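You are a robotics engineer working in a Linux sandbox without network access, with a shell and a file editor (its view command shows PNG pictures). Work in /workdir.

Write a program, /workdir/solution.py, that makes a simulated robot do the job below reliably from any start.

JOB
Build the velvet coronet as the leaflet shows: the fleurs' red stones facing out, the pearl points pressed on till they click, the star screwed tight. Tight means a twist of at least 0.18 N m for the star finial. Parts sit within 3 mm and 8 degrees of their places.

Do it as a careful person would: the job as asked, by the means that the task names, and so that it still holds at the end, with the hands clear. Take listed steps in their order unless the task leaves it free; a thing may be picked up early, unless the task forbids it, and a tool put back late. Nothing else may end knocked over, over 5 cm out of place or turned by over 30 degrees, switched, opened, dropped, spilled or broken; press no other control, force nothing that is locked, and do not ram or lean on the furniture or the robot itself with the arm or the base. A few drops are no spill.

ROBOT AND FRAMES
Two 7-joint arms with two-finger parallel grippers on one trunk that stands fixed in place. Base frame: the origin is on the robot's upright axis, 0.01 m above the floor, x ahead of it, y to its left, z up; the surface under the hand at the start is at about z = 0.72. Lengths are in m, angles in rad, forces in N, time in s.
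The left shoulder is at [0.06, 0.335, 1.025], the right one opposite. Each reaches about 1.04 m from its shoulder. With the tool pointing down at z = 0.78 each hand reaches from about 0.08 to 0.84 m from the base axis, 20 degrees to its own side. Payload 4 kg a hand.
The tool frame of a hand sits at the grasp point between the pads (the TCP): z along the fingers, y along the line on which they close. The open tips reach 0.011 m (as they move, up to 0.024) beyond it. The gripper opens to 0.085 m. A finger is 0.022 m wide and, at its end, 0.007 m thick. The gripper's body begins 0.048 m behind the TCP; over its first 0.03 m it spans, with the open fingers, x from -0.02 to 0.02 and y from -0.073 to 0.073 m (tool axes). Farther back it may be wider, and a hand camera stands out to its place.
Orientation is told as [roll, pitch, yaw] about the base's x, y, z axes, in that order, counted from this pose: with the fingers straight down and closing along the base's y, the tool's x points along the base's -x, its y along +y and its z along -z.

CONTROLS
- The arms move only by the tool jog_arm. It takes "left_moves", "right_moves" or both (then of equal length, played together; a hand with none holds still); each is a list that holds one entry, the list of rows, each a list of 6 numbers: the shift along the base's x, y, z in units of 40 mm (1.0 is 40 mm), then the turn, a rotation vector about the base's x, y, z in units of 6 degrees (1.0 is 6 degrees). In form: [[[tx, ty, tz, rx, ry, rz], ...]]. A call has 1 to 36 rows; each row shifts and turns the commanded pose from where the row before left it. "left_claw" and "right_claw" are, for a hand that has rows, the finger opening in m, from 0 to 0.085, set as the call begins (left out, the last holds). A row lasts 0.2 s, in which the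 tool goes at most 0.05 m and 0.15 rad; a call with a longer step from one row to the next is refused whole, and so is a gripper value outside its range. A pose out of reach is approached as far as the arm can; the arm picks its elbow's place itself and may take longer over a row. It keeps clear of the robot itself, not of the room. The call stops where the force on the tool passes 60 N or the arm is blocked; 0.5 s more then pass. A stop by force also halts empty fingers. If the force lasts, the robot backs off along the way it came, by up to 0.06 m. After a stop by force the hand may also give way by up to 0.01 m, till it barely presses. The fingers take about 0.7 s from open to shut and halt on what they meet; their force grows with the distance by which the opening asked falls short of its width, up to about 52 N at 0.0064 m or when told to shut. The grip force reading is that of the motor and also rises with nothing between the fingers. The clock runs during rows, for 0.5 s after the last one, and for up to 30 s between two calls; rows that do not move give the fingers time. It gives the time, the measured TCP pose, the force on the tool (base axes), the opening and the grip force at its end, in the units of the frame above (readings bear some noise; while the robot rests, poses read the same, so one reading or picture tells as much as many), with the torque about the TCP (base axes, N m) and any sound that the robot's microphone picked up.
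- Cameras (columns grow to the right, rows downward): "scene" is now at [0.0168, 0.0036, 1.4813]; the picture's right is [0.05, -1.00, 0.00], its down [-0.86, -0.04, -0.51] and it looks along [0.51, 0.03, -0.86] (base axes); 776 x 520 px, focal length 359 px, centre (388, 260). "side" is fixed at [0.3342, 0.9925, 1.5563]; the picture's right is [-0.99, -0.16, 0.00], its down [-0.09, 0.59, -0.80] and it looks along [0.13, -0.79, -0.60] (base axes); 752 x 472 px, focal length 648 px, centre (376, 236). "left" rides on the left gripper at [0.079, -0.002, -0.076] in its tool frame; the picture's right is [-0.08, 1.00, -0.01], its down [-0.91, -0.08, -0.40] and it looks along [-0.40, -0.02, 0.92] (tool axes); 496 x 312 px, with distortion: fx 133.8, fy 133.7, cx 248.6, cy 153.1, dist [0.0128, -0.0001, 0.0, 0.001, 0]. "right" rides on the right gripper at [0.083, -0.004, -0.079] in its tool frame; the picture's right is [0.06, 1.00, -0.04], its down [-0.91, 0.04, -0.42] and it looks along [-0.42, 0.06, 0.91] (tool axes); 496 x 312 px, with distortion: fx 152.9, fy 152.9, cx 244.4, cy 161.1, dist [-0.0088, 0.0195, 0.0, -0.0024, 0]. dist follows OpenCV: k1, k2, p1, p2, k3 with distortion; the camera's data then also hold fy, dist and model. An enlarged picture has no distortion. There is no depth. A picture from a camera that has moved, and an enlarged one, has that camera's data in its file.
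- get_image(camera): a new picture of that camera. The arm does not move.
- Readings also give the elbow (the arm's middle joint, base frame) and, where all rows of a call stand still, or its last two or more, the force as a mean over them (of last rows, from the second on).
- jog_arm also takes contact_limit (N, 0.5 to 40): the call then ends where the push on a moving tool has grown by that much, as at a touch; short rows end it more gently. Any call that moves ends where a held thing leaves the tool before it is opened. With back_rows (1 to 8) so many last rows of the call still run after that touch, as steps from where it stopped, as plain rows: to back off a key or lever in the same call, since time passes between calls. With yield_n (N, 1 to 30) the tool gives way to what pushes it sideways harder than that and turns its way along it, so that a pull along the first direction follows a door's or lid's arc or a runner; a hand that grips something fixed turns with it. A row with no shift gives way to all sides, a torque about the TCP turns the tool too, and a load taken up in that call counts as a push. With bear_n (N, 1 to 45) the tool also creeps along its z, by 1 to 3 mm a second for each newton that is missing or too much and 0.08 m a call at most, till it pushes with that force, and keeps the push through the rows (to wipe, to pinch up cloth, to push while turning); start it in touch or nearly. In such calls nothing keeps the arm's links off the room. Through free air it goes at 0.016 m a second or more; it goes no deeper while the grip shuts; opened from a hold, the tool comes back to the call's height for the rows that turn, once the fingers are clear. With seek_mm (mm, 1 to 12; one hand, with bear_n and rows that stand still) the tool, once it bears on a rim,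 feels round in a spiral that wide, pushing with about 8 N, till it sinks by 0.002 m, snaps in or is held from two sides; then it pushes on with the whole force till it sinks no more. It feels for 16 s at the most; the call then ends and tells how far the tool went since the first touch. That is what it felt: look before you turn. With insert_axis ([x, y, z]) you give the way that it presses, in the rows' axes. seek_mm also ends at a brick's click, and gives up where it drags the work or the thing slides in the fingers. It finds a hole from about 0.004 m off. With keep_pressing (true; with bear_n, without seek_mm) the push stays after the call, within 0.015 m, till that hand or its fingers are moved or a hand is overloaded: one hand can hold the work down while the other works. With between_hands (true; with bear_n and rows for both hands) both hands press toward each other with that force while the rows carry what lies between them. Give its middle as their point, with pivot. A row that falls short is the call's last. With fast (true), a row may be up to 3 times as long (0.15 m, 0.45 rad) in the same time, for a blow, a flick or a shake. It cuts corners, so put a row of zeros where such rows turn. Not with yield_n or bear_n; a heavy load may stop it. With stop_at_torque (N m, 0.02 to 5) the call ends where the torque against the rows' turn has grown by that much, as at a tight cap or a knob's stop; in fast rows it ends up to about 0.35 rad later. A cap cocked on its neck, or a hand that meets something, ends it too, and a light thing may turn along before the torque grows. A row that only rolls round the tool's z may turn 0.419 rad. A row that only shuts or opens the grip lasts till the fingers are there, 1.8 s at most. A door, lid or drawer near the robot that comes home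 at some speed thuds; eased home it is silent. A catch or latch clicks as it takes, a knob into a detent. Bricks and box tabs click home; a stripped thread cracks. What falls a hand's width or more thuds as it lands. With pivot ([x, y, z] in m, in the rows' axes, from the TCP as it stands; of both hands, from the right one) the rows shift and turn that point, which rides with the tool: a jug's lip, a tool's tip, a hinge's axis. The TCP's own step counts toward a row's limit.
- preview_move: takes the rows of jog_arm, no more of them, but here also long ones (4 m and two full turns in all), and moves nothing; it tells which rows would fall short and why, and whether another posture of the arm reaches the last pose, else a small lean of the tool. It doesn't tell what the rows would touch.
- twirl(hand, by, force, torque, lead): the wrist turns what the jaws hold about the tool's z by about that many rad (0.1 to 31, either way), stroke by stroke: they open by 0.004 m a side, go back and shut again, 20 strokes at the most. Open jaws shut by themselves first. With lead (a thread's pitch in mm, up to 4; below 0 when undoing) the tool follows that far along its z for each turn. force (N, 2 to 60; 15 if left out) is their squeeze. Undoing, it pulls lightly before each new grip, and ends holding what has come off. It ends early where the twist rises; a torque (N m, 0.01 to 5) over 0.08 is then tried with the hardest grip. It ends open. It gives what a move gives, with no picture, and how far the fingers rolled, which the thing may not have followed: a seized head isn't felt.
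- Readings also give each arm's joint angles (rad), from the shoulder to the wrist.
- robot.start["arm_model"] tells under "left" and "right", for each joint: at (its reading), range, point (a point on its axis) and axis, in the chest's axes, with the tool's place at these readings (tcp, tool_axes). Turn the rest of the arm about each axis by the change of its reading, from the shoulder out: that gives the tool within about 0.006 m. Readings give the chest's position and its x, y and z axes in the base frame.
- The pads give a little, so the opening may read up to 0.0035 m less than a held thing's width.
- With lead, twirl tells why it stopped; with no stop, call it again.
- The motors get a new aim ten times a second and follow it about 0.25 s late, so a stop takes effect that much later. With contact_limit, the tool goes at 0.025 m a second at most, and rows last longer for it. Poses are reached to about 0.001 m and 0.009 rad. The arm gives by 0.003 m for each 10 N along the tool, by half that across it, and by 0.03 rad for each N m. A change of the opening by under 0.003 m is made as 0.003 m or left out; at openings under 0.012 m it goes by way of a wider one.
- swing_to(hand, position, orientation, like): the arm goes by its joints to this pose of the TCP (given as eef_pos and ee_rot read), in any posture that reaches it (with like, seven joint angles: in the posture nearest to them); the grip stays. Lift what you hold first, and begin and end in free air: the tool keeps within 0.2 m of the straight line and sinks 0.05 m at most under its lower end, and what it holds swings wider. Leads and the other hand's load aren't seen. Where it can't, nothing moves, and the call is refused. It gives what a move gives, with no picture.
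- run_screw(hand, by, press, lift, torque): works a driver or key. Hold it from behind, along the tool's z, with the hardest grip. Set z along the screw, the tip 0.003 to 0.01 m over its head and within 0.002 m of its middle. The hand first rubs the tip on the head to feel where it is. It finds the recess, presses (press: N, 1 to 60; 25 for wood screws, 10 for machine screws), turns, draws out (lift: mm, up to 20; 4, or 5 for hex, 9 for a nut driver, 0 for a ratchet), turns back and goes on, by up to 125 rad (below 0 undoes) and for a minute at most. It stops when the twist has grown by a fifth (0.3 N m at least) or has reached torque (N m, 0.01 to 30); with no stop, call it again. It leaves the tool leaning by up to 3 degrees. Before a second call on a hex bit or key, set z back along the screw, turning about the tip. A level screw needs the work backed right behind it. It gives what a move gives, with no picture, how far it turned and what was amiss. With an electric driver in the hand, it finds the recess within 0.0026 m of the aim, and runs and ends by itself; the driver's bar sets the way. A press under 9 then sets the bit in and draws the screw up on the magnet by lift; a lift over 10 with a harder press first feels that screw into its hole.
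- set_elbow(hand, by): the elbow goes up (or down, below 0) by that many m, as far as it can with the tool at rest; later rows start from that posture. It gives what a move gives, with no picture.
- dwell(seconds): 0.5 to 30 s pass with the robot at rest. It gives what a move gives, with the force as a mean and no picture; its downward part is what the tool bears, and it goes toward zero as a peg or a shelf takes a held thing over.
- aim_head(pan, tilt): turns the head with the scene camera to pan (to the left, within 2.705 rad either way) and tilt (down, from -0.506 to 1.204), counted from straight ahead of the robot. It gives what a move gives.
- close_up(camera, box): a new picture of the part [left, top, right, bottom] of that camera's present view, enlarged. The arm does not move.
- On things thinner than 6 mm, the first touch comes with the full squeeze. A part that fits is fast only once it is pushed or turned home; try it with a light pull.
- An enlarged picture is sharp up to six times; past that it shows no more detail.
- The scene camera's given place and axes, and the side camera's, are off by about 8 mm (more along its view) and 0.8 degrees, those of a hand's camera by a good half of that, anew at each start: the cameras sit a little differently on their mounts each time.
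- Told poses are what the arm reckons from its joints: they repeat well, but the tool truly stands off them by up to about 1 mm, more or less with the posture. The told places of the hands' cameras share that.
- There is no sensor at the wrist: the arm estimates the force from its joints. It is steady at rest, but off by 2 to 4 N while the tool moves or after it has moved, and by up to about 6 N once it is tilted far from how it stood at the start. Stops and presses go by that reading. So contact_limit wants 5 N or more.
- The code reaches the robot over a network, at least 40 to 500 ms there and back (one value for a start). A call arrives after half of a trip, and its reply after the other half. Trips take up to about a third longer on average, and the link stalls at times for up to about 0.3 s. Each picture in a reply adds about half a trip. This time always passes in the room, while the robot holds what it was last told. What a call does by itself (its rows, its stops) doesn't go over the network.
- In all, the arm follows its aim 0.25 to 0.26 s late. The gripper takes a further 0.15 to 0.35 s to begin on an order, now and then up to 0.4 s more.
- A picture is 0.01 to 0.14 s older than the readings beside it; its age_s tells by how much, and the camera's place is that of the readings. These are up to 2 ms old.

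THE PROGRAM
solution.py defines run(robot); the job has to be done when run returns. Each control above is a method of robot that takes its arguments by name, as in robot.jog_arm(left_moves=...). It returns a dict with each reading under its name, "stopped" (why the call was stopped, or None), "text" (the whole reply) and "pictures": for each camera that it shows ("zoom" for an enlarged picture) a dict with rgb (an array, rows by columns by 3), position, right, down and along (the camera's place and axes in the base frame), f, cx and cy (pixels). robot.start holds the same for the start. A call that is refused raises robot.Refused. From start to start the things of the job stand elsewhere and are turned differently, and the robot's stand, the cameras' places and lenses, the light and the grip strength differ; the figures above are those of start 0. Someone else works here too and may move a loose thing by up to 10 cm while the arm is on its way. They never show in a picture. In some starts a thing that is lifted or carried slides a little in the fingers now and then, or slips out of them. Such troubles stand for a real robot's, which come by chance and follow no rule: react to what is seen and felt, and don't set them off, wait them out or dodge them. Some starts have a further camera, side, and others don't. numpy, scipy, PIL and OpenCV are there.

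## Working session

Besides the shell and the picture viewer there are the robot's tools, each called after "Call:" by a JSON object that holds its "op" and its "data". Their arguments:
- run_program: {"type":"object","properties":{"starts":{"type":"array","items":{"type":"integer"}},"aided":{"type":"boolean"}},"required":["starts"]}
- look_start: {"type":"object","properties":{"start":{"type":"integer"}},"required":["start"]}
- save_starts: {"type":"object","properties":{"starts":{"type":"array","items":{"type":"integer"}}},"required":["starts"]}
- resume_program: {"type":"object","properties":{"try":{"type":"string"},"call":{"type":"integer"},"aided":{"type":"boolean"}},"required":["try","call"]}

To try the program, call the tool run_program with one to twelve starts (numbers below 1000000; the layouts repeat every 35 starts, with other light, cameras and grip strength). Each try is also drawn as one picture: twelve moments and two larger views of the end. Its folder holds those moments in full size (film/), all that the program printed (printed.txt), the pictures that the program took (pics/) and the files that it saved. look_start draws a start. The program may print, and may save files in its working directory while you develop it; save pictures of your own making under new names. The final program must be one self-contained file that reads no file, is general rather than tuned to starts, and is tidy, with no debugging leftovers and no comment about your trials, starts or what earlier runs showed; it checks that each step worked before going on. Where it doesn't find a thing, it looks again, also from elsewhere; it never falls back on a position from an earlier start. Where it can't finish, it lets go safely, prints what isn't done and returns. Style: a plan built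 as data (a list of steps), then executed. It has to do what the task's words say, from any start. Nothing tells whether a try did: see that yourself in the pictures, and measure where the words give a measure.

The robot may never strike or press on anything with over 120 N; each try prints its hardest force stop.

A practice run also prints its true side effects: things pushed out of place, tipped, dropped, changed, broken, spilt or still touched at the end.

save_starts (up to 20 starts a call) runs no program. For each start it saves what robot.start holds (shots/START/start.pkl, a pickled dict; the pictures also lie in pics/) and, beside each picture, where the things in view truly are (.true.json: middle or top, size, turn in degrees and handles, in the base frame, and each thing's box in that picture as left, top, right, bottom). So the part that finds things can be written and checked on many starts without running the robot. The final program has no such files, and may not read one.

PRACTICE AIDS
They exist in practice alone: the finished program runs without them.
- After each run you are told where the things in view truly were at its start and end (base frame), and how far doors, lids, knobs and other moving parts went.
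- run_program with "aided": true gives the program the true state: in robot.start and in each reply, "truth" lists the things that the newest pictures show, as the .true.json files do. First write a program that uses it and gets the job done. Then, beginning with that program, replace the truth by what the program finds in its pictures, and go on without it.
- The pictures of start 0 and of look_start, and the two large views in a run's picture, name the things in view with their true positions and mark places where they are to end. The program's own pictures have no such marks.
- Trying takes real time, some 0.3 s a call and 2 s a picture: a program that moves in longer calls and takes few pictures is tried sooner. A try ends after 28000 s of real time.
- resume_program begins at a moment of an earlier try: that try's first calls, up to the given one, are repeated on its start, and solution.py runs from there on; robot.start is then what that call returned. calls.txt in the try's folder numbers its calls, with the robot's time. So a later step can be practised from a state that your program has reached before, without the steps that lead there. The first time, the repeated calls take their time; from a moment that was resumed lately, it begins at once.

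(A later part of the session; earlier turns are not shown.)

```bash
cd /workdir && cat src/a_geom.py src/d_rig.py
```

```text
"""Builds the velvet coronet with two arms.

Things are found by fitting the outlines of small solid models to enlarged
pictures. Poses are 4 x 4 matrices in metres. The board's frame has its origin
under the post, x to the robot's right and y away from it.
"""
import copy
import itertools
from dataclasses import dataclass, replace
from functools import cached_property, lru_cache

import cv2
import numpy as np
from scipy import ndimage
from scipy.optimize import least_squares
from scipy.spatial import ConvexHull, cKDTree
from scipy.spatial.transform import Rotation

MM = 0.001
DEG = np.pi / 180
HANDS = ("left", "right")
OTHER = {"left": "right", "right": "left"}
SIDE = {"left": 1, "right": -1}


class Trouble(Exception):
    """A step has not worked this time."""


# ---------------------------------------------------------------- poses

def pose(position=(0, 0, 0), rotation=None):
    result = np.eye(4)
    result[:3, 3] = position
    if rotation is not None:
        result[:3, :3] = rotation
    return result


def shift(x=0.0, y=0.0, z=0.0):
    return pose((x, y, z))


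def turn(x=0.0, y=0.0, z=0.0):
    return nudge((0, 0, 0, x, y, z))


def nudge(six):
    """The pose of a shift and a rotation vector."""
    return pose(six[:3], cv2.Rodrigues(np.array(six[3:6], float))[0])


def inverse(frame):
    return np.linalg.inv(frame)


def apply(frame, points):
    return np.asarray(points) @ frame[:3, :3].T + frame[:3, 3]


def difference(start, goal):
    """Shift and rotation vector, in the base's axes, from start to goal."""
    spin = Rotation.from_matrix(goal[:3, :3] @ start[:3, :3].T).as_rotvec()
    return np.r_[goal[:3, 3] - start[:3, 3], spin]


def heading(frame):
    return np.arctan2(frame[1, 0], frame[0, 0])


def close(one, other, distance, angle):
    way = difference(one, other)
    return length(way[:3]) < distance and length(way[3:]) < angle


def moved(frame, six):
    """The frame, shifted, and turned about its own origin, in the base's axes."""
    return pose(frame[:3, 3] + six[:3], nudge(six)[:3, :3] @ frame[:3, :3])


def along(axes, six):
    """A shift and a rotation vector along the axes of a pose, in the base's axes."""
    return (np.reshape(six, (2, 3)) @ axes[:3, :3].T).ravel()


def length(vectors):
    return np.linalg.norm(vectors, axis=-1)


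def unit(vectors):
    return vectors / (length(vectors)[..., None] + 1e-12)


def first(entry):
    return entry[0]


def ramp(value, zero, one):
    return np.clip((value - zero) / (one - zero), 0, 1)


DOWN = turn(y=np.pi)


# ---------------------------------------------------------------- the robot

ROW = np.array([0.04] * 3 + [6 * DEG] * 3)
UPPER_ARM, FOREARM, WRIST = 0.4208, 0.3143, 0.3095
MOST_ROLL = 2.85
GIVE = 0.7 * MM
WIDE_OPEN = 0.085


def shoulder(hand):
    return np.array([0.06, 0.33 * SIDE[hand], 1.025])


def tip(opening):
    """How far the fingertips reach beyond the tool's centre point."""
    return np.sqrt((57.15 * MM) ** 2 - (opening / 2 - 5.5 * MM) ** 2) - 33 * MM


@lru_cache(maxsize=256)
def hand_boxes(wide, narrow):
    """Boxes in the tool's frame that hold the hand at any opening between these two."""
    inner, outer, end = narrow / 2 / MM, wide / 2 / MM, tip(narrow) / MM
    finger = [(11, inner, outer + 7.5, end - 37.5, end), (7.5, inner, outer + 16, end - 12, end - 4),
              (7.5, inner, outer + 20, end - 24, end - 12), (12, inner, outer + 25, end - 38, end - 24)]
    finger += [(20, inner + 5 - 0.4 * inner * i, min(outer + 33 + 10 * i, 74), end - 50 - 12 * i, end - 38 - 12 * i)
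               for i in range(3)]
    body = [(-20, 20, min(outer + 64, 74), -80, -48), (-39, 39, 39, -125, -78), (-47, 47, 47, -350, -125),
            (-65, -37, 20, -125, -85), (60, 104, 24, -125, -72), (35, 78, 48, -170, -125)]
    boxes = [((-x, side * near, back), (x, side * far, front)) for x, near, far, back, front in finger for side in (-1, 1)]
    boxes += [((low, -y, back), (high, y, front)) for low, high, y, back, front in body]
    return np.sort(boxes, axis=1) * MM


class Posture:
    """About how an arm stands, with its elbow up, at some tool poses.

    stretch is the distance from the shoulder to the wrist. swing, bend and roll
    are the wrist's three joints; twist is swing and roll together. Where the
    wrist is nearly straight or bent upward, only the twist is sure.
    """

    def __init__(self, hand, tools):
        side, way = SIDE[hand], tools[..., :3, 3] - WRIST * tools[..., :3, 2] - shoulder(hand)
        self.stretch, ahead = length(way), unit(way)
        hinge = unit(np.cross(ahead, (0, 0, 1)))
        cosine = np.clip((self.stretch ** 2 + FOREARM ** 2 - UPPER_ARM ** 2) / (2 * self.stretch * FOREARM), -1, 1)
        forearm = cosine[..., None] * ahead + np.sqrt(1 - cosine ** 2)[..., None] * np.cross(ahead, hinge)
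        wrist = np.stack([np.cross(hinge, forearm), hinge, forearm], -2) @ tools[..., :3, :3]
        self.bend = np.arccos(np.clip(wrist[..., 2, 2], -1, 1))
        self.swing = side * np.arctan2(-wrist[..., 1, 2], -wrist[..., 0, 2])
        self.sure = (self.bend > 0.3) & (abs(self.swing) < 1.9)
        twist = side * np.arctan2(wrist[..., 1, 0] - wrist[..., 0, 1], wrist[..., 0, 0] + wrist[..., 1, 1])
        self.roll = np.where(self.sure, -side * np.arctan2(wrist[..., 2, 1], wrist[..., 2, 0]), twist)
        self.twist = self.roll + self.swing * self.sure


def rows_of(poses):
    return np.array([difference(start, goal) for start, goal in zip(poses, poses[1:])]) / ROW


class Arm:
    def __init__(self, rig, hand):
        self.rig, self.hand = rig, hand
        self.offset = np.zeros(3)
        self.aim = self.pose
        self.load, self.grip = None, None

    def reading(self, name):
        return np.array(self.rig.readings[f"{self.hand}_{name}"], float)

    @property
    def pose(self):
        rotation = Rotation.from_euler("xyz", self.reading("ee_rot")).as_matrix()
        return pose(self.reading("eef_pos") + self.offset, rotation) @ DOWN

    @property
    def opening(self):
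        return float(self.reading("opening"))

    @property
    def roll(self):
        return self.reading("joint angles")[6]

    @property
    def other(self):
        return self.rig.arms[OTHER[self.hand]]

    @property
    def camera(self):
        return self.rig.cameras[self.hand]

    def room(self, roll):
        """How far the wrist can turn clockwise from this roll."""
        return MOST_ROLL - SIDE[self.hand] * roll

    def correct(self, offset):
        """Takes note of how far the tool truly stands off its readings."""
        self.aim, self.offset = pose(offset - self.offset) @ self.aim, offset

    def links(self):
        """Points on the forearm and on the upper arm."""
        joints = [apply(self.pose, (0, 0, -WRIST)), self.reading("elbow"), shoulder(self.hand)]
        return [np.concatenate(np.linspace(a, b, 8)[:, None] + ball(0.05, 0, "robot", 8).points)
                for a, b in zip(joints, joints[1:])]

    def solids(self):
        opening = self.grip.width + 2.5 * MM if self.load else self.opening
        boxes = hand_boxes(opening, opening) + [[-0.5 * MM], [0.5 * MM]]
        return (placed(self.pose, [block(*box.T, "robot") for box in boxes])
                + [Solid(link, "robot") for link in self.links()])

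    def can_follow(self, path):
        rows = rows_of([self.aim, *path[::-(len(path) // 36 + 1)][::-1]])
        return "fall short" not in self.rig.call("preview_move", **{f"{self.hand}_moves": [rows.tolist()]})["text"]

    def follow(self, path, opening=None, pressing=False, **options):
        """Takes the tool through these poses, one a row, and tells whether something stopped it."""
        if opening is not None:
            options[f"{self.hand}_claw"] = float(min(opening, WIDE_OPEN))
        for done in range(0, len(path), 36):
            poses = [self.aim, *path[done:done + 36]]
            rows = rows_of(poses)
            reply = self.rig.call("jog_arm", **{f"{self.hand}_moves": [rows.tolist()]}, **options)
            reached = self.pose
            if reply["stopped"]:
                line = [moved(start, row * ROW * i / 10) for start, row in zip(poses, rows) for i in range(11)]
                nearest = min(line, key=lambda tool: length(difference(tool, reached) / ROW))
                self.aim = nearest if "row's line" in reply["stopped"] else reached
                return True
            if "out of reach" in reply["text"]:
                self.aim = reached
            else:
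                self.aim = moved(poses[-1], (0 if pressing else 0.3) * difference(poses[-1], reached))
            if not pressing and not close(poses[-1], reached, 4 * MM, 3 * DEG):
                raise Trouble(f"the {self.hand} hand has not reached its goal")
        return False

    def slide(self, goal, step=0.012, **options):
        """Takes the tool straight to a pose near by, and tells whether something stopped it."""
        way = difference(self.aim, goal)
        count = int(max(length(way[:3]) / step, length(way[3:]) / 0.1)) + 1
        return self.follow([moved(self.aim, way * (i + 1) / count) for i in range(count)], **options)

    def feel(self, goal, force=10.0, step=3 * MM):
        """Takes the tool slowly toward a pose, and tells whether it has touched something on the way."""
        return self.slide(goal, step, pressing=True, contact_limit=force)

    def bear(self, force, done=lambda: False):
        """Presses straight down, harder and harder. The arm gives outward too, so its aim leans against that."""
        spot, idle = self.pose, self.reading("force")
        lean = np.r_[0.3 * unit((shoulder(self.hand) - spot[:3, 3])[:2]), -1, 0, 0, 0]
        depth, push = 0, np.zeros(3)
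        while push[2] < force - 2 and depth < 2 * force * GIVE and (spot - self.pose)[2, 3] < 4 * MM and not done():
            depth += min(force - push[2], 7) * GIVE
            if self.slide(moved(shift(z=(self.pose - spot)[2, 3]) @ spot, lean * depth), 3 * MM, pressing=True):
                break
            push, lean = self.reading("force") - idle, difference(self.pose, self.aim)
            lean[:2] += 0.5 * GIVE * push[:2]
            lean /= max(-lean[2], 0.7 * depth)

    def ease(self):
        """Stops pressing."""
        self.slide(self.pose, 6 * MM, pressing=True)

    def set_fingers(self, opening):
        self.follow([self.aim] * 3, opening)

    def take(self, part, grip):
        """Takes note of a part that the fingers have shut on, and so brought to the middle."""
        aside = (inverse(self.pose) @ part.pose @ grip.frame)[1, 3]
        part.put(pose(-aside * self.pose[:3, 1]) @ part.pose, self)
        self.load, self.grip = part, grip


class Camera:
    def __init__(self, rig, name, picture):
        self.rig, self.name = rig, name
        self.arm = rig.arms.get(name)
        self.whole = View(picture)
        self.mount = inverse(self.arm.pose) @ self.whole.told if self.arm else self.whole.told
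        self.correction = np.eye(4)

    @property
    def pose(self):
        return (self.arm.pose if self.arm else np.eye(4)) @ self.mount @ self.correction

    def look(self, points, tiles=(1, 1)):
        """An enlarged view of these points, pieced together from so many pictures across and down."""
        size, tiles = self.whole.size, np.array(tiles)
        pixels = np.clip(self.whole.pixels(apply(inverse(self.pose), points)), 0, size)
        low, high = pixels.min(0), pixels.max(0)
        box = np.minimum(np.ceil(size * max(*((high - low) / tiles + 2) / size, 1 / 6)), size)
        tiles = np.clip(np.ceil((high - low - 2) / (box - 2)), 1, tiles).astype(int)
        first = np.rint((low + high - (box - 2) * tiles) / 2 - 1)
        corners = [np.clip(first + (box - 2) * index, 0, size - box) for index in np.ndindex(*tiles)]
        replies = [self.rig.call("close_up", camera=self.name, box=[int(edge) for edge in (*corner, *corner + box)])
                   for corner in corners]
        view = View(pieced([reply["pictures"]["zoom"] for reply in replies]),
                    [solid for arm in self.rig.arms.values() for solid in arm.solids()])
        return self.corrected(view)

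    def corrected(self, view):
        view.pose = pose(self.arm.offset if self.arm else 0) @ view.told @ self.correction
        return view


class Rig:
    """The robot with its latest readings and the sounds that it has heard."""

    def __init__(self, robot):
        self.robot = robot
        self.readings = dict(robot.start)
        self.sounds = []
        self.arms = {hand: Arm(self, hand) for hand in HANDS}
        self.cameras = {name: Camera(self, name, robot.start["pictures"][name]) for name in ("scene", *HANDS)}

    def call(self, control, **arguments):
        try:
            reply = getattr(self.robot, control)(**arguments)
        except self.robot.Refused as refusal:
            raise Trouble(f"{control} was refused: {refusal}") from refusal
        self.readings.update(reply)
        if reply.get("heard"):
            self.sounds.append(str(reply["heard"]))
        return reply

    def has_heard(self, sound):
        return any(sound in heard for heard in self.sounds)
```

```bash
cd /workdir && cat src/e_parts.py src/f_bench.py src/g_motion.py
```

```text
# ---------------------------------------------------------------- the kinds of parts and how to hold them

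ROUND = 24
FROM_TOP = DOWN
FROM_SIDE = turn(y=np.pi / 2)
FROM_FACE = turn(z=np.pi / 2) @ FROM_SIDE


@dataclass
class Hold:
    """A family of grips at a point of a part, in mm and degrees.

    One with the use "fit" can put the part in its place, one with "pass" leaves
    room for the other hand to take it, and one with "shift" can only move it to
    a better spot. The tool may be twisted about its own axis, pitched about the
    line on which it closes, set aside, and reach so far past the point.
    """
    use: str
    point: tuple
    width: float
    approach: np.ndarray
    pasts: tuple
    pitch: int = 45
    asides: tuple = (0,)
    twist: float = 0
    cost: float = 0


@dataclass(eq=False)
class Grip:
    """A pose of the tool in a part's frame."""
    use: str
    frame: np.ndarray
    width: float
    cost: float


def surface(model, step):
    """Points about a step apart on the surfaces of a model."""
    points = []
    for solid in model:
        for a, b, c in solid.points[ConvexHull(solid.points).simplices]:
            u, v = np.meshgrid(*(np.linspace(0, 1, int(1.5 * length(corner - a) / step) + 2) for corner in (b, c)))
            points.append(a + np.c_[u[u + v <= 1], v[u + v <= 1]] @ [b - a, c - a])
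    points = np.concatenate([solid.points for solid in model] + points)
    return points[np.unique(np.rint(points / step), axis=0, return_index=True)[1]]


class Kind:
    """A kind of thing, in metres at its true size, with its frame halfway up its axis.

    It looks the same folds times in a turn about that axis. rests are the turns
    (in degrees about x and y) in which it is mostly found and can be set down,
    falls the other ones in which it can lie or lean.
    """

    def __init__(self, name, model, size, folds=1, rests=((0, 0),), falls=(), holds=(), reversible=False,
                 centred=True, grain=2.5):
        heights = np.concatenate([solid.points[:, 2] for solid in model])
        self.half = heights.max() / 2 * size * MM if centred else 0
        self.to_frame = shift(z=-self.half) @ scaled(size * MM)
        self.name, self.size, self.folds, self.reversible, self.grain = name, size, folds, reversible, grain * MM
        self.model = placed(self.to_frame, model)
        self.corners = np.concatenate([solid.points for solid in self.model])
        self.radius = length(self.corners).max()
        self.twins = [turn(z=2 * np.pi * i / folds) for i in range(folds)]
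        self.steady = [self.resting(turn(x * DEG, y * DEG)) @ twin
                       for x, y in rests for twin in self.twins[:1 if folds == ROUND else 2]]
        self.rests, self.falls = self.lying(rests), self.lying(falls)
        self.grips = [grip for hold in holds for grip in self.grips_of(hold)]
        self.outlines = {}

    @cached_property
    def cloud(self):
        return surface(self.model, self.grain)

    def resting(self, frame):
        """The pose, turned like this one, in which the part touches a level floor."""
        rest = pose(rotation=frame[:3, :3])
        return shift(z=-apply(rest, self.corners)[:, 2].min()) @ rest

    def lying(self, turns):
        """Poses on a level floor, with every yaw that makes a difference."""
        poses = []
        for x, y in turns:
            rest = self.resting(turn(x * DEG, y * DEG))
            corners = apply(rest, self.corners)
            upright = x == y == 0
            span = 2 * np.pi / (self.folds if upright else 1)
            count = 1 if upright and self.folds == ROUND else int(span * length(corners[:, :2]).max() / (4 * MM)) + 1
            poses += [turn(z=span * i / count) @ rest for i in range(count)]
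        return poses

    def grips_of(self, hold):
        width = hold.width * self.size * MM
        if hold.approach is FROM_SIDE:
            spins = [(turn(z=spin * DEG), abs(spin) / 30) for spin in (-20, -10, 0, 10, 20)]
        else:
            spins = [(twin, 0) for twin in (self.twins if self.folds > 1 else [np.eye(4), turn(z=np.pi)])]
        flips = (0,) if hold.approach is FROM_TOP and not any(hold.point[:2]) else (0, np.pi)
        for (spin, cost), pitch, past, aside, flip in itertools.product(
                spins, range(-hold.pitch, hold.pitch + 1, 15), hold.pasts, hold.asides, flips):
            frame = (spin @ pose(apply(self.to_frame, hold.point)) @ hold.approach @ turn(z=hold.twist * DEG)
                     @ turn(y=pitch * DEG) @ shift(x=aside * MM, z=past * MM - tip(width)) @ turn(z=flip))
            yield Grip(hold.use, frame, width,
                       hold.cost + cost + 0.4 * hold.pasts.index(past) + 0.08 * abs(aside - hold.asides[0]))

    def outline(self, eye):
        """A rough outline as seen from about that place."""
        key = (*np.rint(6 * unit(eye)), np.rint(2 * np.log(length(eye))))
        if key not in self.outlines:
            self.outlines[key] = outline(self.model, eye, self.radius / 10)
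        return self.outlines[key]

    def nearest(self, frame, like):
        """Of the poses that look the same as frame, the one that is turned most like another."""
        if self.reversible and frame[:3, 2] @ like[:3, 2] < 0:
            frame = frame @ DOWN
        between = frame[:3, :3].T @ like[:3, :3]
        spin = np.arctan2(between[1, 0] - between[0, 1], between[0, 0] + between[1, 1])
        fold = 2 * np.pi / self.folds
        return frame @ turn(z=spin if self.folds == ROUND else fold * np.rint(spin / fold))

    def error(self, frame, goal):
        """The distance and the angle by which a pose is off a goal."""
        way = difference(frame, self.nearest(goal, frame))
        return length(way[:3]), length(way[3:])

    def standard(self, frame):
        """Of the poses that look the same, the one with z upward and, if round, x downward."""
        if self.reversible and frame[2, 2] < 0:
            frame = frame @ DOWN
        if self.folds == ROUND:
            frame = frame @ turn(z=np.arctan2(-frame[2, 1], -frame[2, 0]))
        return frame


def catalogue(size):
    edges = (0, 4, -4, 7.5, -7.5)
    fleur = [Hold("fit", (0, 0, 48), 4.4, FROM_TOP, (8, 5)),
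             Hold("pass", (0, 0, 16.2), 18.2, FROM_FACE, (3, 1.3), 15, (6, 0)),
             Hold("shift", (0, 0, 31), 38.5, FROM_FACE, (3, 1.3), asides=edges),
             Hold("shift", (0, 0, 29.7), 59.4, FROM_FACE, (3, 1.3), asides=edges, twist=90, cost=1)]
    pearl = [Hold("fit", (0, 0, 26.6), 13.6, FROM_TOP, (8,)),
             Hold("pass", (0, 0, 7), 11.8, FROM_SIDE, (3.5, 2.5), 30, (5.5, 4)),
             Hold("shift", (0, 0, 26.6), 13.6, FROM_SIDE, (4, 3), asides=edges),
             Hold("shift", (0, 0, 6), 11.8, FROM_SIDE, (3.5, 2), asides=(0, 7.5, -4), cost=0.3),
             Hold("shift", (0, 0, 16.7), 33.4, FROM_SIDE, (4, 3), asides=edges, twist=90, cost=0.6),
             *(Hold("shift", (0, 0, 26.6), 13.6, FROM_SIDE, (4, 3), asides=(-7.5,), twist=twist, cost=1)
               for twist in (-40, -20, 20, 40))]
    star = [Hold("fit", (0, 0, 26), 5.4, FROM_TOP, (8,), 15),
            Hold("pass", (0, 0, 7.4), 19.2, FROM_FACE, (4, 2.5), 30, (6,)),
            *(Hold("shift", (5 * np.sin(twist * DEG), 0, 20.6 + 5 * np.cos(twist * DEG)), 31, FROM_FACE, (3, 1.5),
                   asides=edges, twist=twist, cost=abs(twist) / 200) for twist in (-144, -72, 0, 72, 144)),
            Hold("shift", (0, 0, 18.4), 36.9, FROM_FACE, (3, 1.5), asides=edges, twist=90, cost=0.3)]
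    dome = [Hold("fit", (0, 0, 68), 16.9, FROM_TOP, (5,))]
    collar = [Hold("fit", (0, 0, 4.8), 30.3, FROM_TOP, (3.3, 2), asides=edges),
              Hold("pass", (0, 0, 4.8), 30.3, FROM_SIDE, (4,), 30, (6,))]
    orb = [Hold("fit", (0, 0, 13.3), 31, FROM_TOP, (7, 4), asides=edges),
           Hold("pass", (0, 0, 13.3), 31, FROM_SIDE, (4,), 45, (7,))]

    def arch(name, model, rise):
        holds = [Hold("fit", (31, 0, 81.3 + rise), 13.2, FROM_TOP, (7,)),
                 Hold("pass", (59.2, 0, 35), 3.7, FROM_FACE, (4,), 15)]
        return Kind(name, model, size, 2, falls=((86, 0),), holds=holds)

    kinds = [Kind("dome", dome_model(), size, ROUND, falls=((0, 25), (0, 90), (0, 150)), holds=dome, grain=4),
             arch("silver arch", silver_arch_model(), 0),
             arch("gold arch", gold_arch_model(), 5.7),
             Kind("orb", orb_model(), size, ROUND, falls=((0, 35), (0, 70), (0, 90)), holds=orb, reversible=True),
             Kind("fleur", fleur_model(), size, 1, ((0, 0), (90, 0)), ((-83, 0), (-97, 0)), fleur),
             Kind("pearl point", pearl_model(), size, ROUND, ((0, 0), (0, 88)), ((0, 65), (0, 115)), pearl),
             Kind("star", star_model(), size, 2, ((0, 0), (100, 0)), ((120, 0), (82, 0), (60, 0)), star),
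             Kind("collar", collar_model(), size, ROUND, falls=((0, 32), (0, 60)), holds=collar, reversible=True)]
    return {kind.name: kind for kind in kinds}


# ---------------------------------------------------------------- what stands where

BOX_CORNERS = np.array(list(itertools.product((0, 1), repeat=3)))


class Thing:
    """A thing whose pose is kept in the frame of what carries it: an arm, the band, or else the base."""

    def __init__(self, kind, frame=None):
        self.kind, self.local, self.carrier = kind, frame, None

    @property
    def known(self):
        return self.local is not None

    @property
    def pose(self):
        return self.carrier.pose @ self.local if self.carrier else self.local

    @property
    def position(self):
        return self.pose[:3, 3]

    def put(self, frame, carrier=None):
        self.local, self.carrier = inverse(carrier.pose) @ frame if carrier else frame, carrier

    def solids(self):
        return placed(self.pose, self.kind.model)

    def surroundings(self, margin):
        """The corners of a box round the thing."""
        span = np.array([self.kind.corners.min(0) - margin, self.kind.corners.max(0) + margin])
        return apply(self.pose, span[BOX_CORNERS, range(3)])


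def near(boxes, frame, cloud, within):
    """The points of a cloud (rows of x, y and z) that may lie within a distance of the boxes, in the boxes' frame."""
    back = inverse(frame).astype(np.float32)
    cloud = back[:3, :3] @ cloud + back[:3, 3:]
    low, high = (boxes[:, 0].min(0) - within).tolist(), (boxes[:, 1].max(0) + within).tolist()
    return cloud.compress(np.all([(a < row) & (row < b) for a, row, b in zip(low, cloud, high)], axis=0), axis=1)


def gap(boxes, cloud, most):
    """The least distance, along any axis, from boxes to a cloud; below zero for a point inside."""
    middles, halves = (np.float32(0.5 * (boxes[:, 1] + side * boxes[:, 0])).T[..., None] for side in (1, -1))
    return float((abs(cloud[:, None] - middles) - halves).max(0).min(initial=most))


def cloud_of(*points):
    return np.ascontiguousarray(np.concatenate(points).T, np.float32)


@lru_cache(maxsize=None)
def hand_cloud(millimetres):
    return surface([block(*box.T, "robot") for box in hand_boxes(millimetres * MM, millimetres * MM)], 7 * MM)


class Bench:
    """The band, the board, the parts and the furniture round them."""

    def __init__(self, band, board, size, names=()):
        self.size, self.mm = size, size * MM
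        self.band = Thing(Kind("band", band_model(), size, 4, centred=False, grain=4), band)
        self.board = Thing(Kind("board", felt_model(), size, 2, centred=False), board)
        self.stands = Kind("stands", stands_model(), size, centred=False, grain=3)
        corners = np.array([(1, 1), (1, -1), (-1, -1), (-1, 1), (1, 1)]) * FELT * self.mm
        edge = np.concatenate([np.linspace(a, b, int(length(b - a) / (3 * MM))) for a, b in zip(corners, corners[1:])])
        self.board_cloud = np.r_[self.stands.cloud, np.c_[edge, np.zeros(len(edge))]]
        self.leaflet, self.table_edge, self.furniture = None, None, np.zeros((0, 3))
        self.kinds = catalogue(size) if names else {}
        self.parts = [Thing(self.kinds[name]) for name in names]

    def furnish(self, leaflet, table_edge):
        """Takes note of the leaflet and of the rack that stands beyond the table's right edge."""
        self.leaflet, self.table_edge = leaflet, table_edge
        rack = block((table_edge + 0.015, table_edge + 0.05), (0.085, 0.5), (-0.02, 0.24), "rack")
        self.furniture = np.r_[apply(self.board.pose, surface([rack], 8 * MM)),
                               apply(leaflet.pose @ shift(y=-5 * MM), leaflet.kind.cloud)]

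    def loose(self, name=None):
        return [part for part in self.parts if not part.carrier and name in (None, part.kind.name)]

    def known(self, *but):
        return [thing for thing in (self.band, *self.parts) if thing.known and thing not in but]

    def missing(self, kind):
        return [part for part in self.parts if part.kind is kind and not part.known]

    def homes(self, kind):
        """The poses that a kind of part can have in the board's narrow stands."""
        return [self.board.pose @ shift(x * self.mm, y * self.mm, kind.half) @ turn(z=side * np.pi / 2)
                for x, y in FLEUR_STANDS for side in (-1, 1) if kind.name == "fleur"]

    def on_table(self, points):
        x, y, _ = apply(inverse(self.board.pose), points).T
        across, back, _ = apply(inverse(self.leaflet.pose), points).T
        return (-0.42 < x) & (x < self.table_edge) & (-0.2 < y) & (y < 0.26) & ((back < 0) | (abs(across) > 0.21))

    def on_felt(self, points, margin=0.0):
        return np.all(abs(apply(inverse(self.board.pose), points)[..., :2]) < np.multiply(FELT, self.mm) + margin, -1)

    def level(self, points):
        """The height of the table, the felt or the band's floor under each point."""
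        in_band = length((points - self.band.position)[..., :2]) < RIM * self.mm
        heights = np.where(in_band, BAND_FLOOR, np.where(self.on_felt(points), 0, -BOARD_THICKNESS))
        return self.board.position[2] + self.mm * heights

    def obstacles(self, *but):
        """Points on all that a hand has to keep off."""
        return cloud_of(*(apply(thing.pose, thing.kind.cloud) for thing in self.known(*but)),
                        apply(self.board.pose, self.board_cloud), self.furniture)

    def headroom(self, boxes, tool):
        """How high the boxes stay above what is under them."""
        corners = apply(tool, boxes[:, BOX_CORNERS, range(3)])
        return (corners[..., 2] - self.level(corners)).min()

    def clearance(self, boxes, tool, obstacles):
        return min(gap(boxes, near(boxes, tool, obstacles, 0.04), 0.04), self.headroom(boxes, tool))


# ---------------------------------------------------------------- getting about

PARKING_JOINTS = [-0.8, 0.3, -0.8, 1.6, 0.2, 1.5, 1.2]


def parking(hand, yaw):
    return shift(0.38, 0.42 * SIDE[hand], 1.08) @ turn(z=yaw) @ DOWN


def state_of(tool):
    """A tool's position, its tilt about x and y, and its yaw."""
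    tilt = unit(np.cross((0, 0, -1), tool[:3, 2])) * np.arccos(np.clip(-tool[2, 2], -1, 1))
    level = turn(*-tilt) @ tool @ DOWN
    return np.r_[tool[:3, 3], tilt[:2], np.arctan2(level[1, 0], level[0, 0])]


def tool_at(state):
    return pose(state[:3]) @ turn(state[3], state[4]) @ turn(z=state[5]) @ DOWN


def path_along(route):
    """Tool poses a row apart along a list of states, with a pause at each."""
    path = []
    for start, end in zip(route, route[1:]):
        way = end - start
        count = np.ceil(max(length(way[:3]) / 0.035, (length(way[3:5]) + abs(way[5])) / 0.145))
        if count:
            path += [tool_at(start + way * min(row / count, 1)) for row in np.arange(1, count + 2)]
    return path or [tool_at(route[-1])]


def strain(hand, tools):
    """How awkward these tool poses are for an arm; infinite out of its reach."""
    arm = Posture(hand, tools)
    tilt = np.arccos(np.clip(-tools[..., 2, 2], -1, 1))
    cost = (tilt / 0.5 + 2 * ramp(arm.stretch, 0.68, 0.72) + ramp(arm.stretch, 0.38, 0.28)
            + 2 * np.maximum(ramp(arm.bend, 0.5, 0.2), ramp(abs(arm.swing), 1.3, 2.1))
            + 1.5 * ramp(abs(arm.roll), 2.2, MOST_ROLL))
    possible = ((arm.stretch < 0.72) & (arm.stretch > 0.28) & (arm.bend < 1.85) & (tilt < 56 * DEG)
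                & (abs(arm.roll) < np.where(arm.sure, MOST_ROLL, 1.6)))
    return np.where(possible, cost, np.inf)


class Mover:
    """Takes the hands from place to place, clear of all that is known."""

    def __init__(self, rig, bench):
        self.rig, self.bench = rig, bench

    @staticmethod
    def boxes(arm, opening):
        boxes = hand_boxes(max(opening, arm.opening), min(opening, arm.opening))
        load = placed(arm.load.local, arm.load.kind.model) if arm.load else []
        return np.array([*boxes, *((solid.points.min(0), solid.points.max(0)) for solid in load)])

    def obstacles(self, arm):
        other = apply(arm.other.pose, hand_cloud(5 * int(arm.other.opening / (5 * MM) + 1)))
        return np.c_[self.bench.obstacles(arm.load), cloud_of(other, *arm.other.links())]

    def routes(self, arm, goal):
        """Ways to the goal as lists of states, the short and low ones first. They turn the way that the wrist can."""
        start, end = state_of(arm.aim), state_of(goal)
        twists = Posture(arm.hand, np.array([tool_at(state) for state in np.linspace(start, end, 30)])).twist
        excess = np.unwrap(np.r_[arm.reading("joint angles")[[4, 6]].sum(), twists])[-1] - twists[-1]
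        end[5] += SIDE[arm.hand] * excess
        hubs = apply(self.bench.board.pose, [(x, y, 0) for x in (-0.21, 0, 0.21) for y in (-0.12, 0)])
        lowest = min(start[2], end[2])
        routes = [[start, end]]
        for height in np.arange(lowest, max(lowest, self.bench.board.position[2] + 0.32) + 0.015, 0.015):
            up, over = (np.r_[state[:2], max(state[2], height), state[3:]] for state in (start, end))
            routes.append([start, up, over, end])
            routes += [[start, up, np.r_[x, y, height, 0, 0, start[5]], np.r_[x, y, height, 0, 0, end[5]], over, end]
                       for x, y, _ in hubs]
        return sorted(routes, key=lambda route: length(np.diff(route, axis=0)[:, :3]).sum() + 0.01 * len(route))

    @staticmethod
    def within_reach(arm, route):
        states = np.concatenate([np.linspace(a, b, 8) for a, b in zip(route, route[1:])])
        stretch = Posture(arm.hand, np.array([tool_at(state) for state in states])).stretch
        return 0.25 < stretch.min() and stretch.max() < max(0.724, stretch[0] + MM)

    def is_free(self, start, end, boxes, obstacles, margin):
        sweep = length(end[:3] - start[:3]) + 0.2 * length(end[3:5] - start[3:5]) + 0.11 * abs(end[5] - start[5])
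        done = 0
        while done < sweep:
            spare = self.bench.clearance(boxes, tool_at(start + (end - start) * done / sweep), obstacles) - margin
            if spare < 0:
                return False
            done += spare + max(0.7 * margin, 3 * MM)
        return True

    def free_routes(self, arm, goal, opening):
        """The ways that keep a margin, which is smaller only while leaving or nearing a tight spot."""
        boxes, obstacles = self.boxes(arm, opening), self.obstacles(arm)
        leaving, nearing = (self.bench.clearance(boxes, tool, obstacles) - 2 * MM for tool in (arm.aim, goal))
        routes = self.routes(arm, goal)

        @lru_cache(maxsize=None)
        def free(start, end, margin):
            return self.is_free(np.array(start), np.array(end), boxes, obstacles, margin)

        for margin in (12 * MM, 5 * MM):
            for route in routes:
                margins = [margin] * (len(route) - 1)
                if len(route) > 2:
                    margins[0], margins[-1] = min(margin, leaving), min(margin, nearing)
                if (all(free(tuple(a), tuple(b), least) for a, b, least in zip(route, route[1:], margins))
                        and self.within_reach(arm, route)):
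                    yield route

    def travel(self, arm, goal, opening=None):
        routes = self.free_routes(arm, goal, arm.opening if opening is None else opening)
        samples = (route for index, route in enumerate(routes) if np.sqrt(index).is_integer())
        path = next(filter(arm.can_follow, map(path_along, samples)), None)
        if not path:
            raise Trouble(f"the {arm.hand} hand has no free way")
        if arm.follow(path, opening):
            raise Trouble(f"the {arm.hand} hand was stopped on its way")

    def park(self, arm):
        spots = np.array([parking(arm.hand, yaw * DEG) for yaw in range(0, 360, 30)])
        if length(arm.pose[:3, 3] - spots[0, :3, 3]) > 0.01:
            costs = 3 * strain(arm.hand, spots) + abs(Posture(arm.hand, spots).roll - arm.roll)
            self.travel_to_any(arm, spots[np.argsort(costs)[::3]])

    def lookouts(self, arm, point, distance, aside=0.45):
        """Tool poses in free air from which the hand's camera sees a point past the fingers, easy ones first."""
        tilts = [(0, 0)] + [(0.4 * np.cos(a), 0.4 * np.sin(a)) for a in np.arange(8) * np.pi / 4]
        backs = [pose(-arm.camera.mount[:3, 3] - distance * unit(np.array([-0.1, side, 1]))) for side in (-aside, aside)]
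        tools = np.array([tool_at(np.r_[point, tilt, yaw * DEG]) @ back
                          for tilt in tilts for yaw in range(0, 360, 45) for back in backs])
        costs = strain(arm.hand, tools)
        boxes, obstacles = self.boxes(arm, WIDE_OPEN), self.obstacles(arm)
        return [tools[index] for index in np.argsort(costs)
                if costs[index] < 2.2 and self.bench.clearance(boxes, tools[index], obstacles) > 0.03]

    def watch(self, holder):
        """Takes the other hand to where its camera sees this one's load from the side."""
        arm, part = holder.other, holder.load
        marks = apply(part.pose, part.kind.cloud[::len(part.kind.cloud) // 40])
        blinds = holder.solids() + [solid for thing in self.bench.known(part, self.bench.band) for solid in thing.solids()]

        def cost(tool):
            eye = apply(tool, arm.camera.mount[:3, 3])
            hidden = np.min([solid.entry(eye, unit(marks - eye)) for solid in blinds], 0) < length(marks - eye)
            wrists = apply(tool, (0, 0, -WRIST)) - apply(holder.pose, (0, 0, -WRIST))
            return (strain(arm.hand, tool) + 8 * hidden.mean() + 6 * length(eye - part.position)
                    + 5 * ramp(abs(unit(eye - part.position) @ holder.pose[:3, 1]), 0.75, 0)
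                    + 6 * ramp(SIDE[arm.hand] * wrists[1], 0.2, 0))

        spots = [spot for distance in (0.22, 0.3, 0.4) for spot in self.lookouts(arm, part.position, distance, 0.95)]
        self.travel_to_any(arm, sorted(spots, key=cost)[:6])

    def travel_to_any(self, arm, goals):
        for goal in goals:
            try:
                return self.travel(arm, goal)
            except Trouble:
                continue
        raise Trouble(f"the {arm.hand} hand has no free way")
```

```bash
cd /workdir && cat src/j_plan.py src/i_sight.py
```

```text
# ---------------------------------------------------------------- choosing hands and grips

BACK_OFF = 0.04
DETOUR = {"fit": 0, "pass": 3, "shift": 10}


@dataclass
class Reach:
    """A way for an arm to hold a part that is at the pose frame, and how wide the fingers open there."""
    arm: Arm = None
    grip: Grip = None
    frame: np.ndarray = None
    opening: float = 0
    cost: float = np.inf

    def __bool__(self):
        return bool(self.cost < np.inf)

    @property
    def tool(self):
        return self.frame @ self.grip.frame

    def plus(self, cost):
        return replace(self, cost=self.cost + cost)


def swept_boxes(width, margin):
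    """The room that a hand needs to come at something so wide and shut on it."""
    return hand_boxes(width + 2 * margin, width) - [(0, 0, BACK_OFF), (0, 0, 0)]


def crowding(room):
    return np.interp(room / MM, (-1.5, 0, 1, 3, 7), (14, 5, 2, 0.6, 0), left=np.inf)


def cheapest(bounds, offer):
    """The cheapest of the reaches that offer gives for the indices of an array of lower bounds on their costs."""
    best = Reach()
    for index in np.argsort(bounds, axis=None)[:4000]:
        if bounds.flat[index] >= best.cost - 0.3:
            break
        best = min(best, offer(*np.unravel_index(index, bounds.shape)), key=lambda reach: reach.cost)
    return best


def strains(arm, frames, grips):
    """The arm's strain for each of a part's poses and each grip."""
    return strain(arm.hand, np.array(frames)[:, None] @ np.array([grip.frame for grip in grips]))


class Planner:
    """Weighs the ways of getting one part to a seat, which it enters from a height above."""

    def __init__(self, rig, bench, part, seat, height):
        self.arms, self.bench, self.kind = list(rig.arms.values()), bench, part.kind
        self.seats = np.array([seat @ twin for twin in part.kind.twins])
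        self.hovers = shift(z=height) @ self.seats
        self.obstacles = bench.obstacles(part)
        self.fitting = [grip for grip in part.kind.grips if grip.use == "fit"]
        self.costs = {}

    def reach(self, arm, grip, frame, obstacles=None):
        """The reach with the opening that leaves most room; its cost is that of the crowding."""
        tool = frame @ grip.frame
        if self.bench.headroom(hand_boxes(grip.width, grip.width), tool) < -0.3 * MM:
            return Reach()
        points = near(swept_boxes(grip.width, 7 * MM), tool, self.obstacles if obstacles is None else obstacles, 7 * MM)
        offers = []
        for margin in (7 * MM, 4 * MM, 2 * MM):
            boxes = swept_boxes(grip.width, margin)
            room = min(gap(boxes, points, 7 * MM), self.bench.headroom(boxes, tool) + 2 * MM, margin)
            offers.append(Reach(arm, grip, frame, grip.width + 2 * margin, crowding(room)))
            if room > 0.6 * margin:
                break
        return min(offers, key=lambda reach: reach.cost)

    def seat_strains(self, arm, grips):
        return np.maximum(strains(arm, self.seats, grips), strains(arm, self.hovers, grips))

    def seating(self, arm, grip):
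        """The best way to seat the part with this grip."""
        bounds = self.seat_strains(arm, [grip])[:, 0] + (0 if grip.use == "fit" else np.inf)
        return cheapest(bounds, lambda twin: self.reach(arm, grip, self.seats[twin]).plus(bounds[twin]))

    def handing(self, arm, grip):
        """The best way for the other hand to take the part, in the air, from this grip."""
        if grip.use != "pass":
            return Reach()
        spots = apply(self.bench.board.pose, list(itertools.product((-0.2, 0.15, 0.22), (-0.07, 0), (0.09, 0.14))))
        facing = turn(z=-np.arctan2(grip.frame[1, 2], grip.frame[0, 2]))
        frames = np.array([pose(spot) @ turn(z=(yaw - 90 * SIDE[arm.hand]) * DEG) @ turn(y=lean * DEG) @ facing
                           for spot in spots for yaw in range(-45, 46, 15) for lean in (25, 35, 45, 55)])
        boxes, hand = hand_boxes(grip.width + 0.016, grip.width), hand_cloud(int(grip.width / MM))
        own = strains(arm, frames, [grip])[:, 0] + 10 * (frames[:, 2, 3] - spots[0, 2])
        for index in np.flatnonzero(own < np.inf):
            own[index] += crowding(self.bench.clearance(boxes, frames[index] @ grip.frame, self.obstacles) - 0.015)
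        later = self.seat_strains(arm.other, self.fitting).min(0)
        meeting = 0.5 * (own[:, None] + strains(arm.other, frames, self.fitting)) - 1
        meeting += [taking.cost for taking in self.fitting]

        def offer(frame, taking):
            obstacles = np.c_[self.obstacles, cloud_of(apply(frames[frame] @ grip.frame, hand))]
            reach = self.reach(arm.other, self.fitting[taking], frames[frame], obstacles)
            return reach and reach.plus(meeting[frame, taking] + self.onward(arm.other, reach.grip))

        few = meeting <= np.sort(meeting, axis=0)[5]
        return cheapest(np.where(few, meeting + later, np.inf), offer)

    def onward(self, arm, grip):
        """About what it costs to get the part from this grip into its seat."""
        held = inverse(grip.frame)[:3]
        axes = held[:, 2 if self.kind.folds > 1 else slice(1, 3)]
        key = (arm, grip.use, *np.rint(5 * axes).flat, *np.rint(held[:, 3] / (4 * MM)) * (grip.use == "fit"))
        if grip.use != "shift" and key not in self.costs:
            self.costs[key] = min(self.seating(arm, grip).cost, DETOUR["pass"] + self.handing(arm, grip).cost)
        return min(self.costs.get(key, np.inf), DETOUR["shift"])

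    def picking_bounds(self, frames, grips):
        """The cost of picking before crowding, and the least that can follow: by arm, pose and grip."""
        own = np.array([strains(arm, frames, grips) for arm in self.arms]) + [grip.cost for grip in grips]
        seating = np.array([self.seat_strains(arm, grips).min(0, keepdims=True) for arm in self.arms])
        detours = np.array([DETOUR[grip.use] for grip in grips])
        return own, np.where(detours, detours, np.minimum(seating, DETOUR["shift"]))

    def picking(self, frame, grips=None):
        """The best way to pick the part up from this pose, counting all that must follow."""
        grips = grips or self.kind.grips
        own, later = self.picking_bounds([frame], grips)

        def offer(*index):
            arm, grip = self.arms[index[0]], grips[index[2]]
            reach = self.reach(arm, grip, frame)
            return reach and reach.plus(own[index] + self.onward(arm, grip))

        return cheapest(own + later, offer)

    def free_spots(self):
        """Places on the felt with room round them, the roomiest first."""
        grid = itertools.product(np.arange(-0.27, 0.271, 0.01), np.arange(-0.1, 0.101, 0.01), (0,))
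        spots = apply(self.bench.board.pose, list(grid))
        room = cKDTree(self.obstacles[:2].T).query(spots[:, :2])[0]
        chosen = []
        while not chosen or room.max() > self.kind.radius + 6 * MM:
            chosen.append(spots[room.argmax()])
            room[length(spots - chosen[-1]) < 0.05] = 0
        return chosen

    def laying(self, arm, grip, rests):
        """The best way to set the part down from this grip in one of these rests, so that it is easy to take afresh."""
        fingers = hand_boxes(grip.width, grip.width)[:, BOX_CORNERS, range(3)]
        rests = [shift(z=MM - min(apply(rest @ grip.frame, fingers)[..., 2].min(), 0)) @ rest for rest in rests]
        frames = [pose(spot) @ turn(z=yaw * DEG) @ rest for spot in self.free_spots() for yaw in range(0, 360, 45)
                  for rest in rests]
        drops = np.array([apply(frame, self.kind.corners)[:, 2].min() for frame in frames]) - self.bench.board.position[2]
        own = strains(arm, frames, [grip])[:, 0] + drops / MM
        useful = [other for other in self.kind.grips if other.use != "shift"]
        bounds = own + np.add(*self.picking_bounds(frames, useful)).min((0, 2))

        def offer(index):
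            reach = self.reach(arm, grip, frames[index])
            return reach and reach.plus(own[index] + min(self.picking(frames[index], useful).cost, 30))

        return cheapest(np.minimum(bounds + 2, own + 30), offer)


# ---------------------------------------------------------------- finding the parts

CONVINCING = 0.17
FROM_AFAR = (3 * MM, 3 * MM, MM, 0.03, 0.03, 0.25)
FROM_NEAR = (3 * MM, 3 * MM, 3 * MM, 0.15, 0.15, 0.25)
IN_FINGERS = (3 * MM, 0.5 * MM, 3 * MM, 0.02, 0.2, 0.02)
IN_PLACE = (MM, MM, MM, 0.03, 0.03, 0.03)


class Sight:
    """Keeps the bench's knowledge in step with what the cameras show."""

    def __init__(self, rig, bench):
        self.rig, self.bench = rig, bench
        self.mirages = []

    def screened(self, view, thing=None):
        """The view with all other known things as blinds."""
        view = copy.copy(view)
        view.blinds = view.blinds + placed(self.bench.board.pose, self.bench.stands.model)
        view.blinds += [solid for other in self.bench.known(thing) for solid in other.solids()]
        return view

    def learn_grounds(self, view):
        bench = self.bench
        pixels = np.array(list(itertools.product(*(np.linspace(4, side - 5, 40) for side in view.size))))
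        spots = view.on_level(pixels, bench.board.position[2])
        spots = spots[bench.on_table(spots) & self.screened(view).shows(spots)]
        view.learn_grounds(spots[~bench.on_felt(spots, 6 * MM)], spots[bench.on_felt(spots)],
                           apply(bench.board.pose, bench.board_cloud))
        return view

    def chart(self, view, frame, low, high, cell, sought=None):
        chart = Chart(view, frame, low, high, cell)
        for thing in self.bench.known(sought):
            chart.cover(thing.kind.model, thing.pose)
        return chart

    def settled(self, kind, frame, view):
        """The pose moved along the line of sight till the part rests on what is under it."""
        ray = frame[:3, 3] - view.pose[:3, 3]
        for _ in range(2):
            corners = apply(frame, kind.corners)
            frame = pose(ray / ray[2] * (self.bench.level(corners) - corners[:, 2]).max()) @ frame
        return frame

    @staticmethod
    def judged(kind, views, guess, doubt, axes=np.eye(4)):
        """How convincingly the views show a part near a guessed pose, and its pose."""
        frame, result = fit_pose(kind.model, views, guess, doubt, doubt[0], 4, axes)
        matches = [match for view in views for match in paintwork(kind.model, view, frame)]
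        return result.score * np.mean(matches or 0) * ramp(max(result.shares), 0, 0.4), frame

    def ranked(self, kind, views, guesses, doubt, count=2, axes=np.eye(4)):
        """The merits and poses that fits from these guesses lead to; the best few are jolted and fitted again."""
        found = sorted((self.judged(kind, views, guess, doubt, axes) for guess in guesses), key=first, reverse=True)
        jolts = [along(axes, side * six) for six in np.diag(doubt) for side in (-1, 1)
                 if six[:3].sum() > 2 * MM or six[3:].sum() > 0.1]
        for index in range(min(count, len(found))):
            merit = 0
            while found[index][0] > merit + 0.02:
                merit, frame = found[index]
                found[index] = max([found[index], *(self.judged(kind, views, moved(frame, jolt), doubt, axes)
                                                    for jolt in jolts)], key=first)
        return sorted(found, key=first, reverse=True)

    def guesses(self, kind, chart, spots, reach, rests, count):
        """The likeliest poses round these spots of a chart, only a few in any one place."""
        starts = [shift(*spot) @ rest for spot in spots for rest in rests]
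        found = [entry for start in starts
                 for entry in chart.slide(kind.outline(apply(inverse(start), chart.eye)), start, reach, 2)]
        chosen = []
        for _, frame in sorted(found, key=first, reverse=True):
            rivals = [other for other in chosen if length((other - frame)[:2, 3]) < 0.8 * kind.radius]
            new = len(rivals) < 3 and all(kind.error(other, frame)[1] > 25 * DEG for other in rivals)
            if new and self.bench.on_table(frame[:3, 3]):
                chosen.append(frame)
            if len(chosen) == count:
                break
        return [self.settled(kind, frame, chart.view) for frame in chosen]

    def claim(self, kind, chart, guesses):
        """Gives the best of these poses to the parts of that kind that are still missing."""
        view, missing = self.screened(chart.view), self.bench.missing(kind)
        for merit, frame in self.ranked(kind, [view], guesses, FROM_AFAR, len(missing) + 2):
            doubted = any(other is kind and length(spot - frame[:3, 3]) < 0.02 for other, spot in self.mirages)
            if missing and merit > CONVINCING and not doubted and chart.openness(apply(frame, kind.cloud)) > 0.55:
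                missing.pop().put(self.settled(kind, frame, view))
                chart.cover(kind.model, frame)

    def survey(self, view):
        """Finds the loose parts in a view of the whole bench, the large kinds first."""
        bench = self.bench
        self.learn_grounds(view)
        for part in bench.loose():
            if part.known and self.judged(part.kind, [self.screened(view, part)], part.pose, FROM_AFAR)[0] < CONVINCING:
                part.put(None)
        chart = self.chart(view, bench.board.pose, (-0.56, -0.3), (0.56, 0.38), 0.9 * MM)
        spots = list(itertools.product(np.linspace(-0.36, 0.36, 7), np.linspace(-0.165, 0.195, 4)))
        for kind in bench.kinds.values():
            for rests in (kind.rests, kind.rests + kind.falls):
                if bench.missing(kind):
                    count = 3 * len(bench.missing(kind)) + 9
                    self.claim(kind, chart, self.guesses(kind, chart, spots, 0.062, rests, count) + bench.homes(kind))
            if bench.homes(kind):
                chart.cover(bench.stands.model, bench.board.pose)

    def inspect(self, part, views):
        """Finds a loose part in close views, or forgets its place if it is not there."""
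        kind, span = part.kind, 1.8 * part.kind.radius + 0.03
        ground = shift(*part.position[:2], self.bench.level(part.position))
        charts = [self.chart(view, ground, [-span] * 2, [span] * 2, kind.radius / 35, part) for view in views]
        guesses = [part.pose, part.pose @ turn(z=np.pi)]
        guesses += [guess for chart in charts for guess in self.guesses(kind, chart, [(0, 0)], 0.025,
                                                                        kind.rests + kind.falls, 5)]
        found = [(merit - 3 * length(frame[:3, 3] - part.position), frame)
                 for merit, frame in self.ranked(kind, [self.screened(view, part) for view in views], guesses, FROM_NEAR)
                 if all(length(frame[:3, 3] - other.position) > 9 * MM for other in self.bench.known(part))]
        merit, frame = max(found, key=first, default=(0, None))
        if merit < CONVINCING:
            self.mirages.append((kind, part.position))
        part.put(frame if merit >= CONVINCING else None)

    def confirm(self, part, views):
        """Refines a loose part's pose with one more view, the last, which must still show it there."""
        views = [self.screened(view, part) for view in views]
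        frame = self.judged(part.kind, views, part.pose, FROM_NEAR)[1]
        if self.judged(part.kind, views[-1:], frame, np.multiply(IN_PLACE, 0.5))[0] < 0.7 * CONVINCING:
            raise Trouble(f"the {part.kind.name} is no longer where it was")
        part.put(frame)

    def measure(self, arm, views):
        """Finds how the load sits in the fingers; a view from the side comes last."""
        part, kind = arm.load, arm.load.kind
        views = [self.screened(view, part) for view in views]
        plane = pose(part.position, views[-1].pose[:3, :3]) @ DOWN
        chart = Chart(views[-1], plane, [-2 * kind.radius - 0.02] * 2, [2 * kind.radius + 0.02] * 2, kind.radius / 45)
        starts = [inverse(plane) @ moved(part.pose, along(arm.pose, (0, 0, 0, 0, pitch * DEG, 0)))
                  for pitch in range(-40, 41, 8)]
        found = sorted((chart.slide(kind.outline(apply(inverse(start), chart.eye)), start, 0.015)[0]
                        for start in starts), key=first, reverse=True)
        eye = views[-1].pose[:3, 3]
        guesses = [pose((frame[:3, 3] - eye) * ((part.position - frame[:3, 3]) @ arm.pose[:3, 1])
                        / ((frame[:3, 3] - eye) @ arm.pose[:3, 1])) @ frame for _, frame in found[:3]]
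        usual = self.judged(kind, views, part.pose, np.multiply(IN_FINGERS, 0.6), arm.pose)
        slid = self.ranked(kind, views, guesses, IN_FINGERS, 1, arm.pose)[0]
        merit, frame = slid if slid[0] > 1.25 * usual[0] else usual
        if merit > 0.7 * CONVINCING:
            part.put(frame, arm)

    def follow_band(self, view):
        """Finds the band again, further afield if it is not where it was."""
        band, view = self.bench.band, self.screened(view, self.bench.band)
        frame, result = fit_pose(band.kind.model, [view], band.pose, upright(4 * MM, 1e-5, 0.05), 4 * MM)
        far, score = find_band(band.kind, view, band.pose, 0.11, yaws=np.arange(-15, 16, 5) * DEG)
        if max(score, result.score) < 0.2:
            raise Trouble("the band cannot be made out")
        band.put(far if score > result.score else frame)

    def take_aim(self, arm):
        """Measures the load and the band against each other, with the cameras of both hands."""
        part, band = arm.load, self.bench.band
        cameras = arm.camera, arm.other.camera
        close = [camera.look(part.surroundings(8 * MM)) for camera in cameras]
        wide = [camera.look(apply(band.pose, band.kind.cloud * 1.1)) for camera in cameras]
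        self.follow_band(wide[0])
        seen = fit_pose(band.kind.model, [self.screened(wide[1], band)], band.pose, upright(2 * MM, MM, 0.01), 3 * MM)[0]
        close[1].pose = band.pose @ inverse(seen) @ close[1].pose
        self.measure(arm, close)

    def sees_in_place(self, part, views):
        merit, frame = self.judged(part.kind, [self.screened(view, part) for view in views], part.pose, IN_PLACE)
        distance, angle = part.kind.error(frame, part.pose)
        return merit > 0.7 * CONVINCING and distance < 3 * MM and angle < 8 * DEG
```

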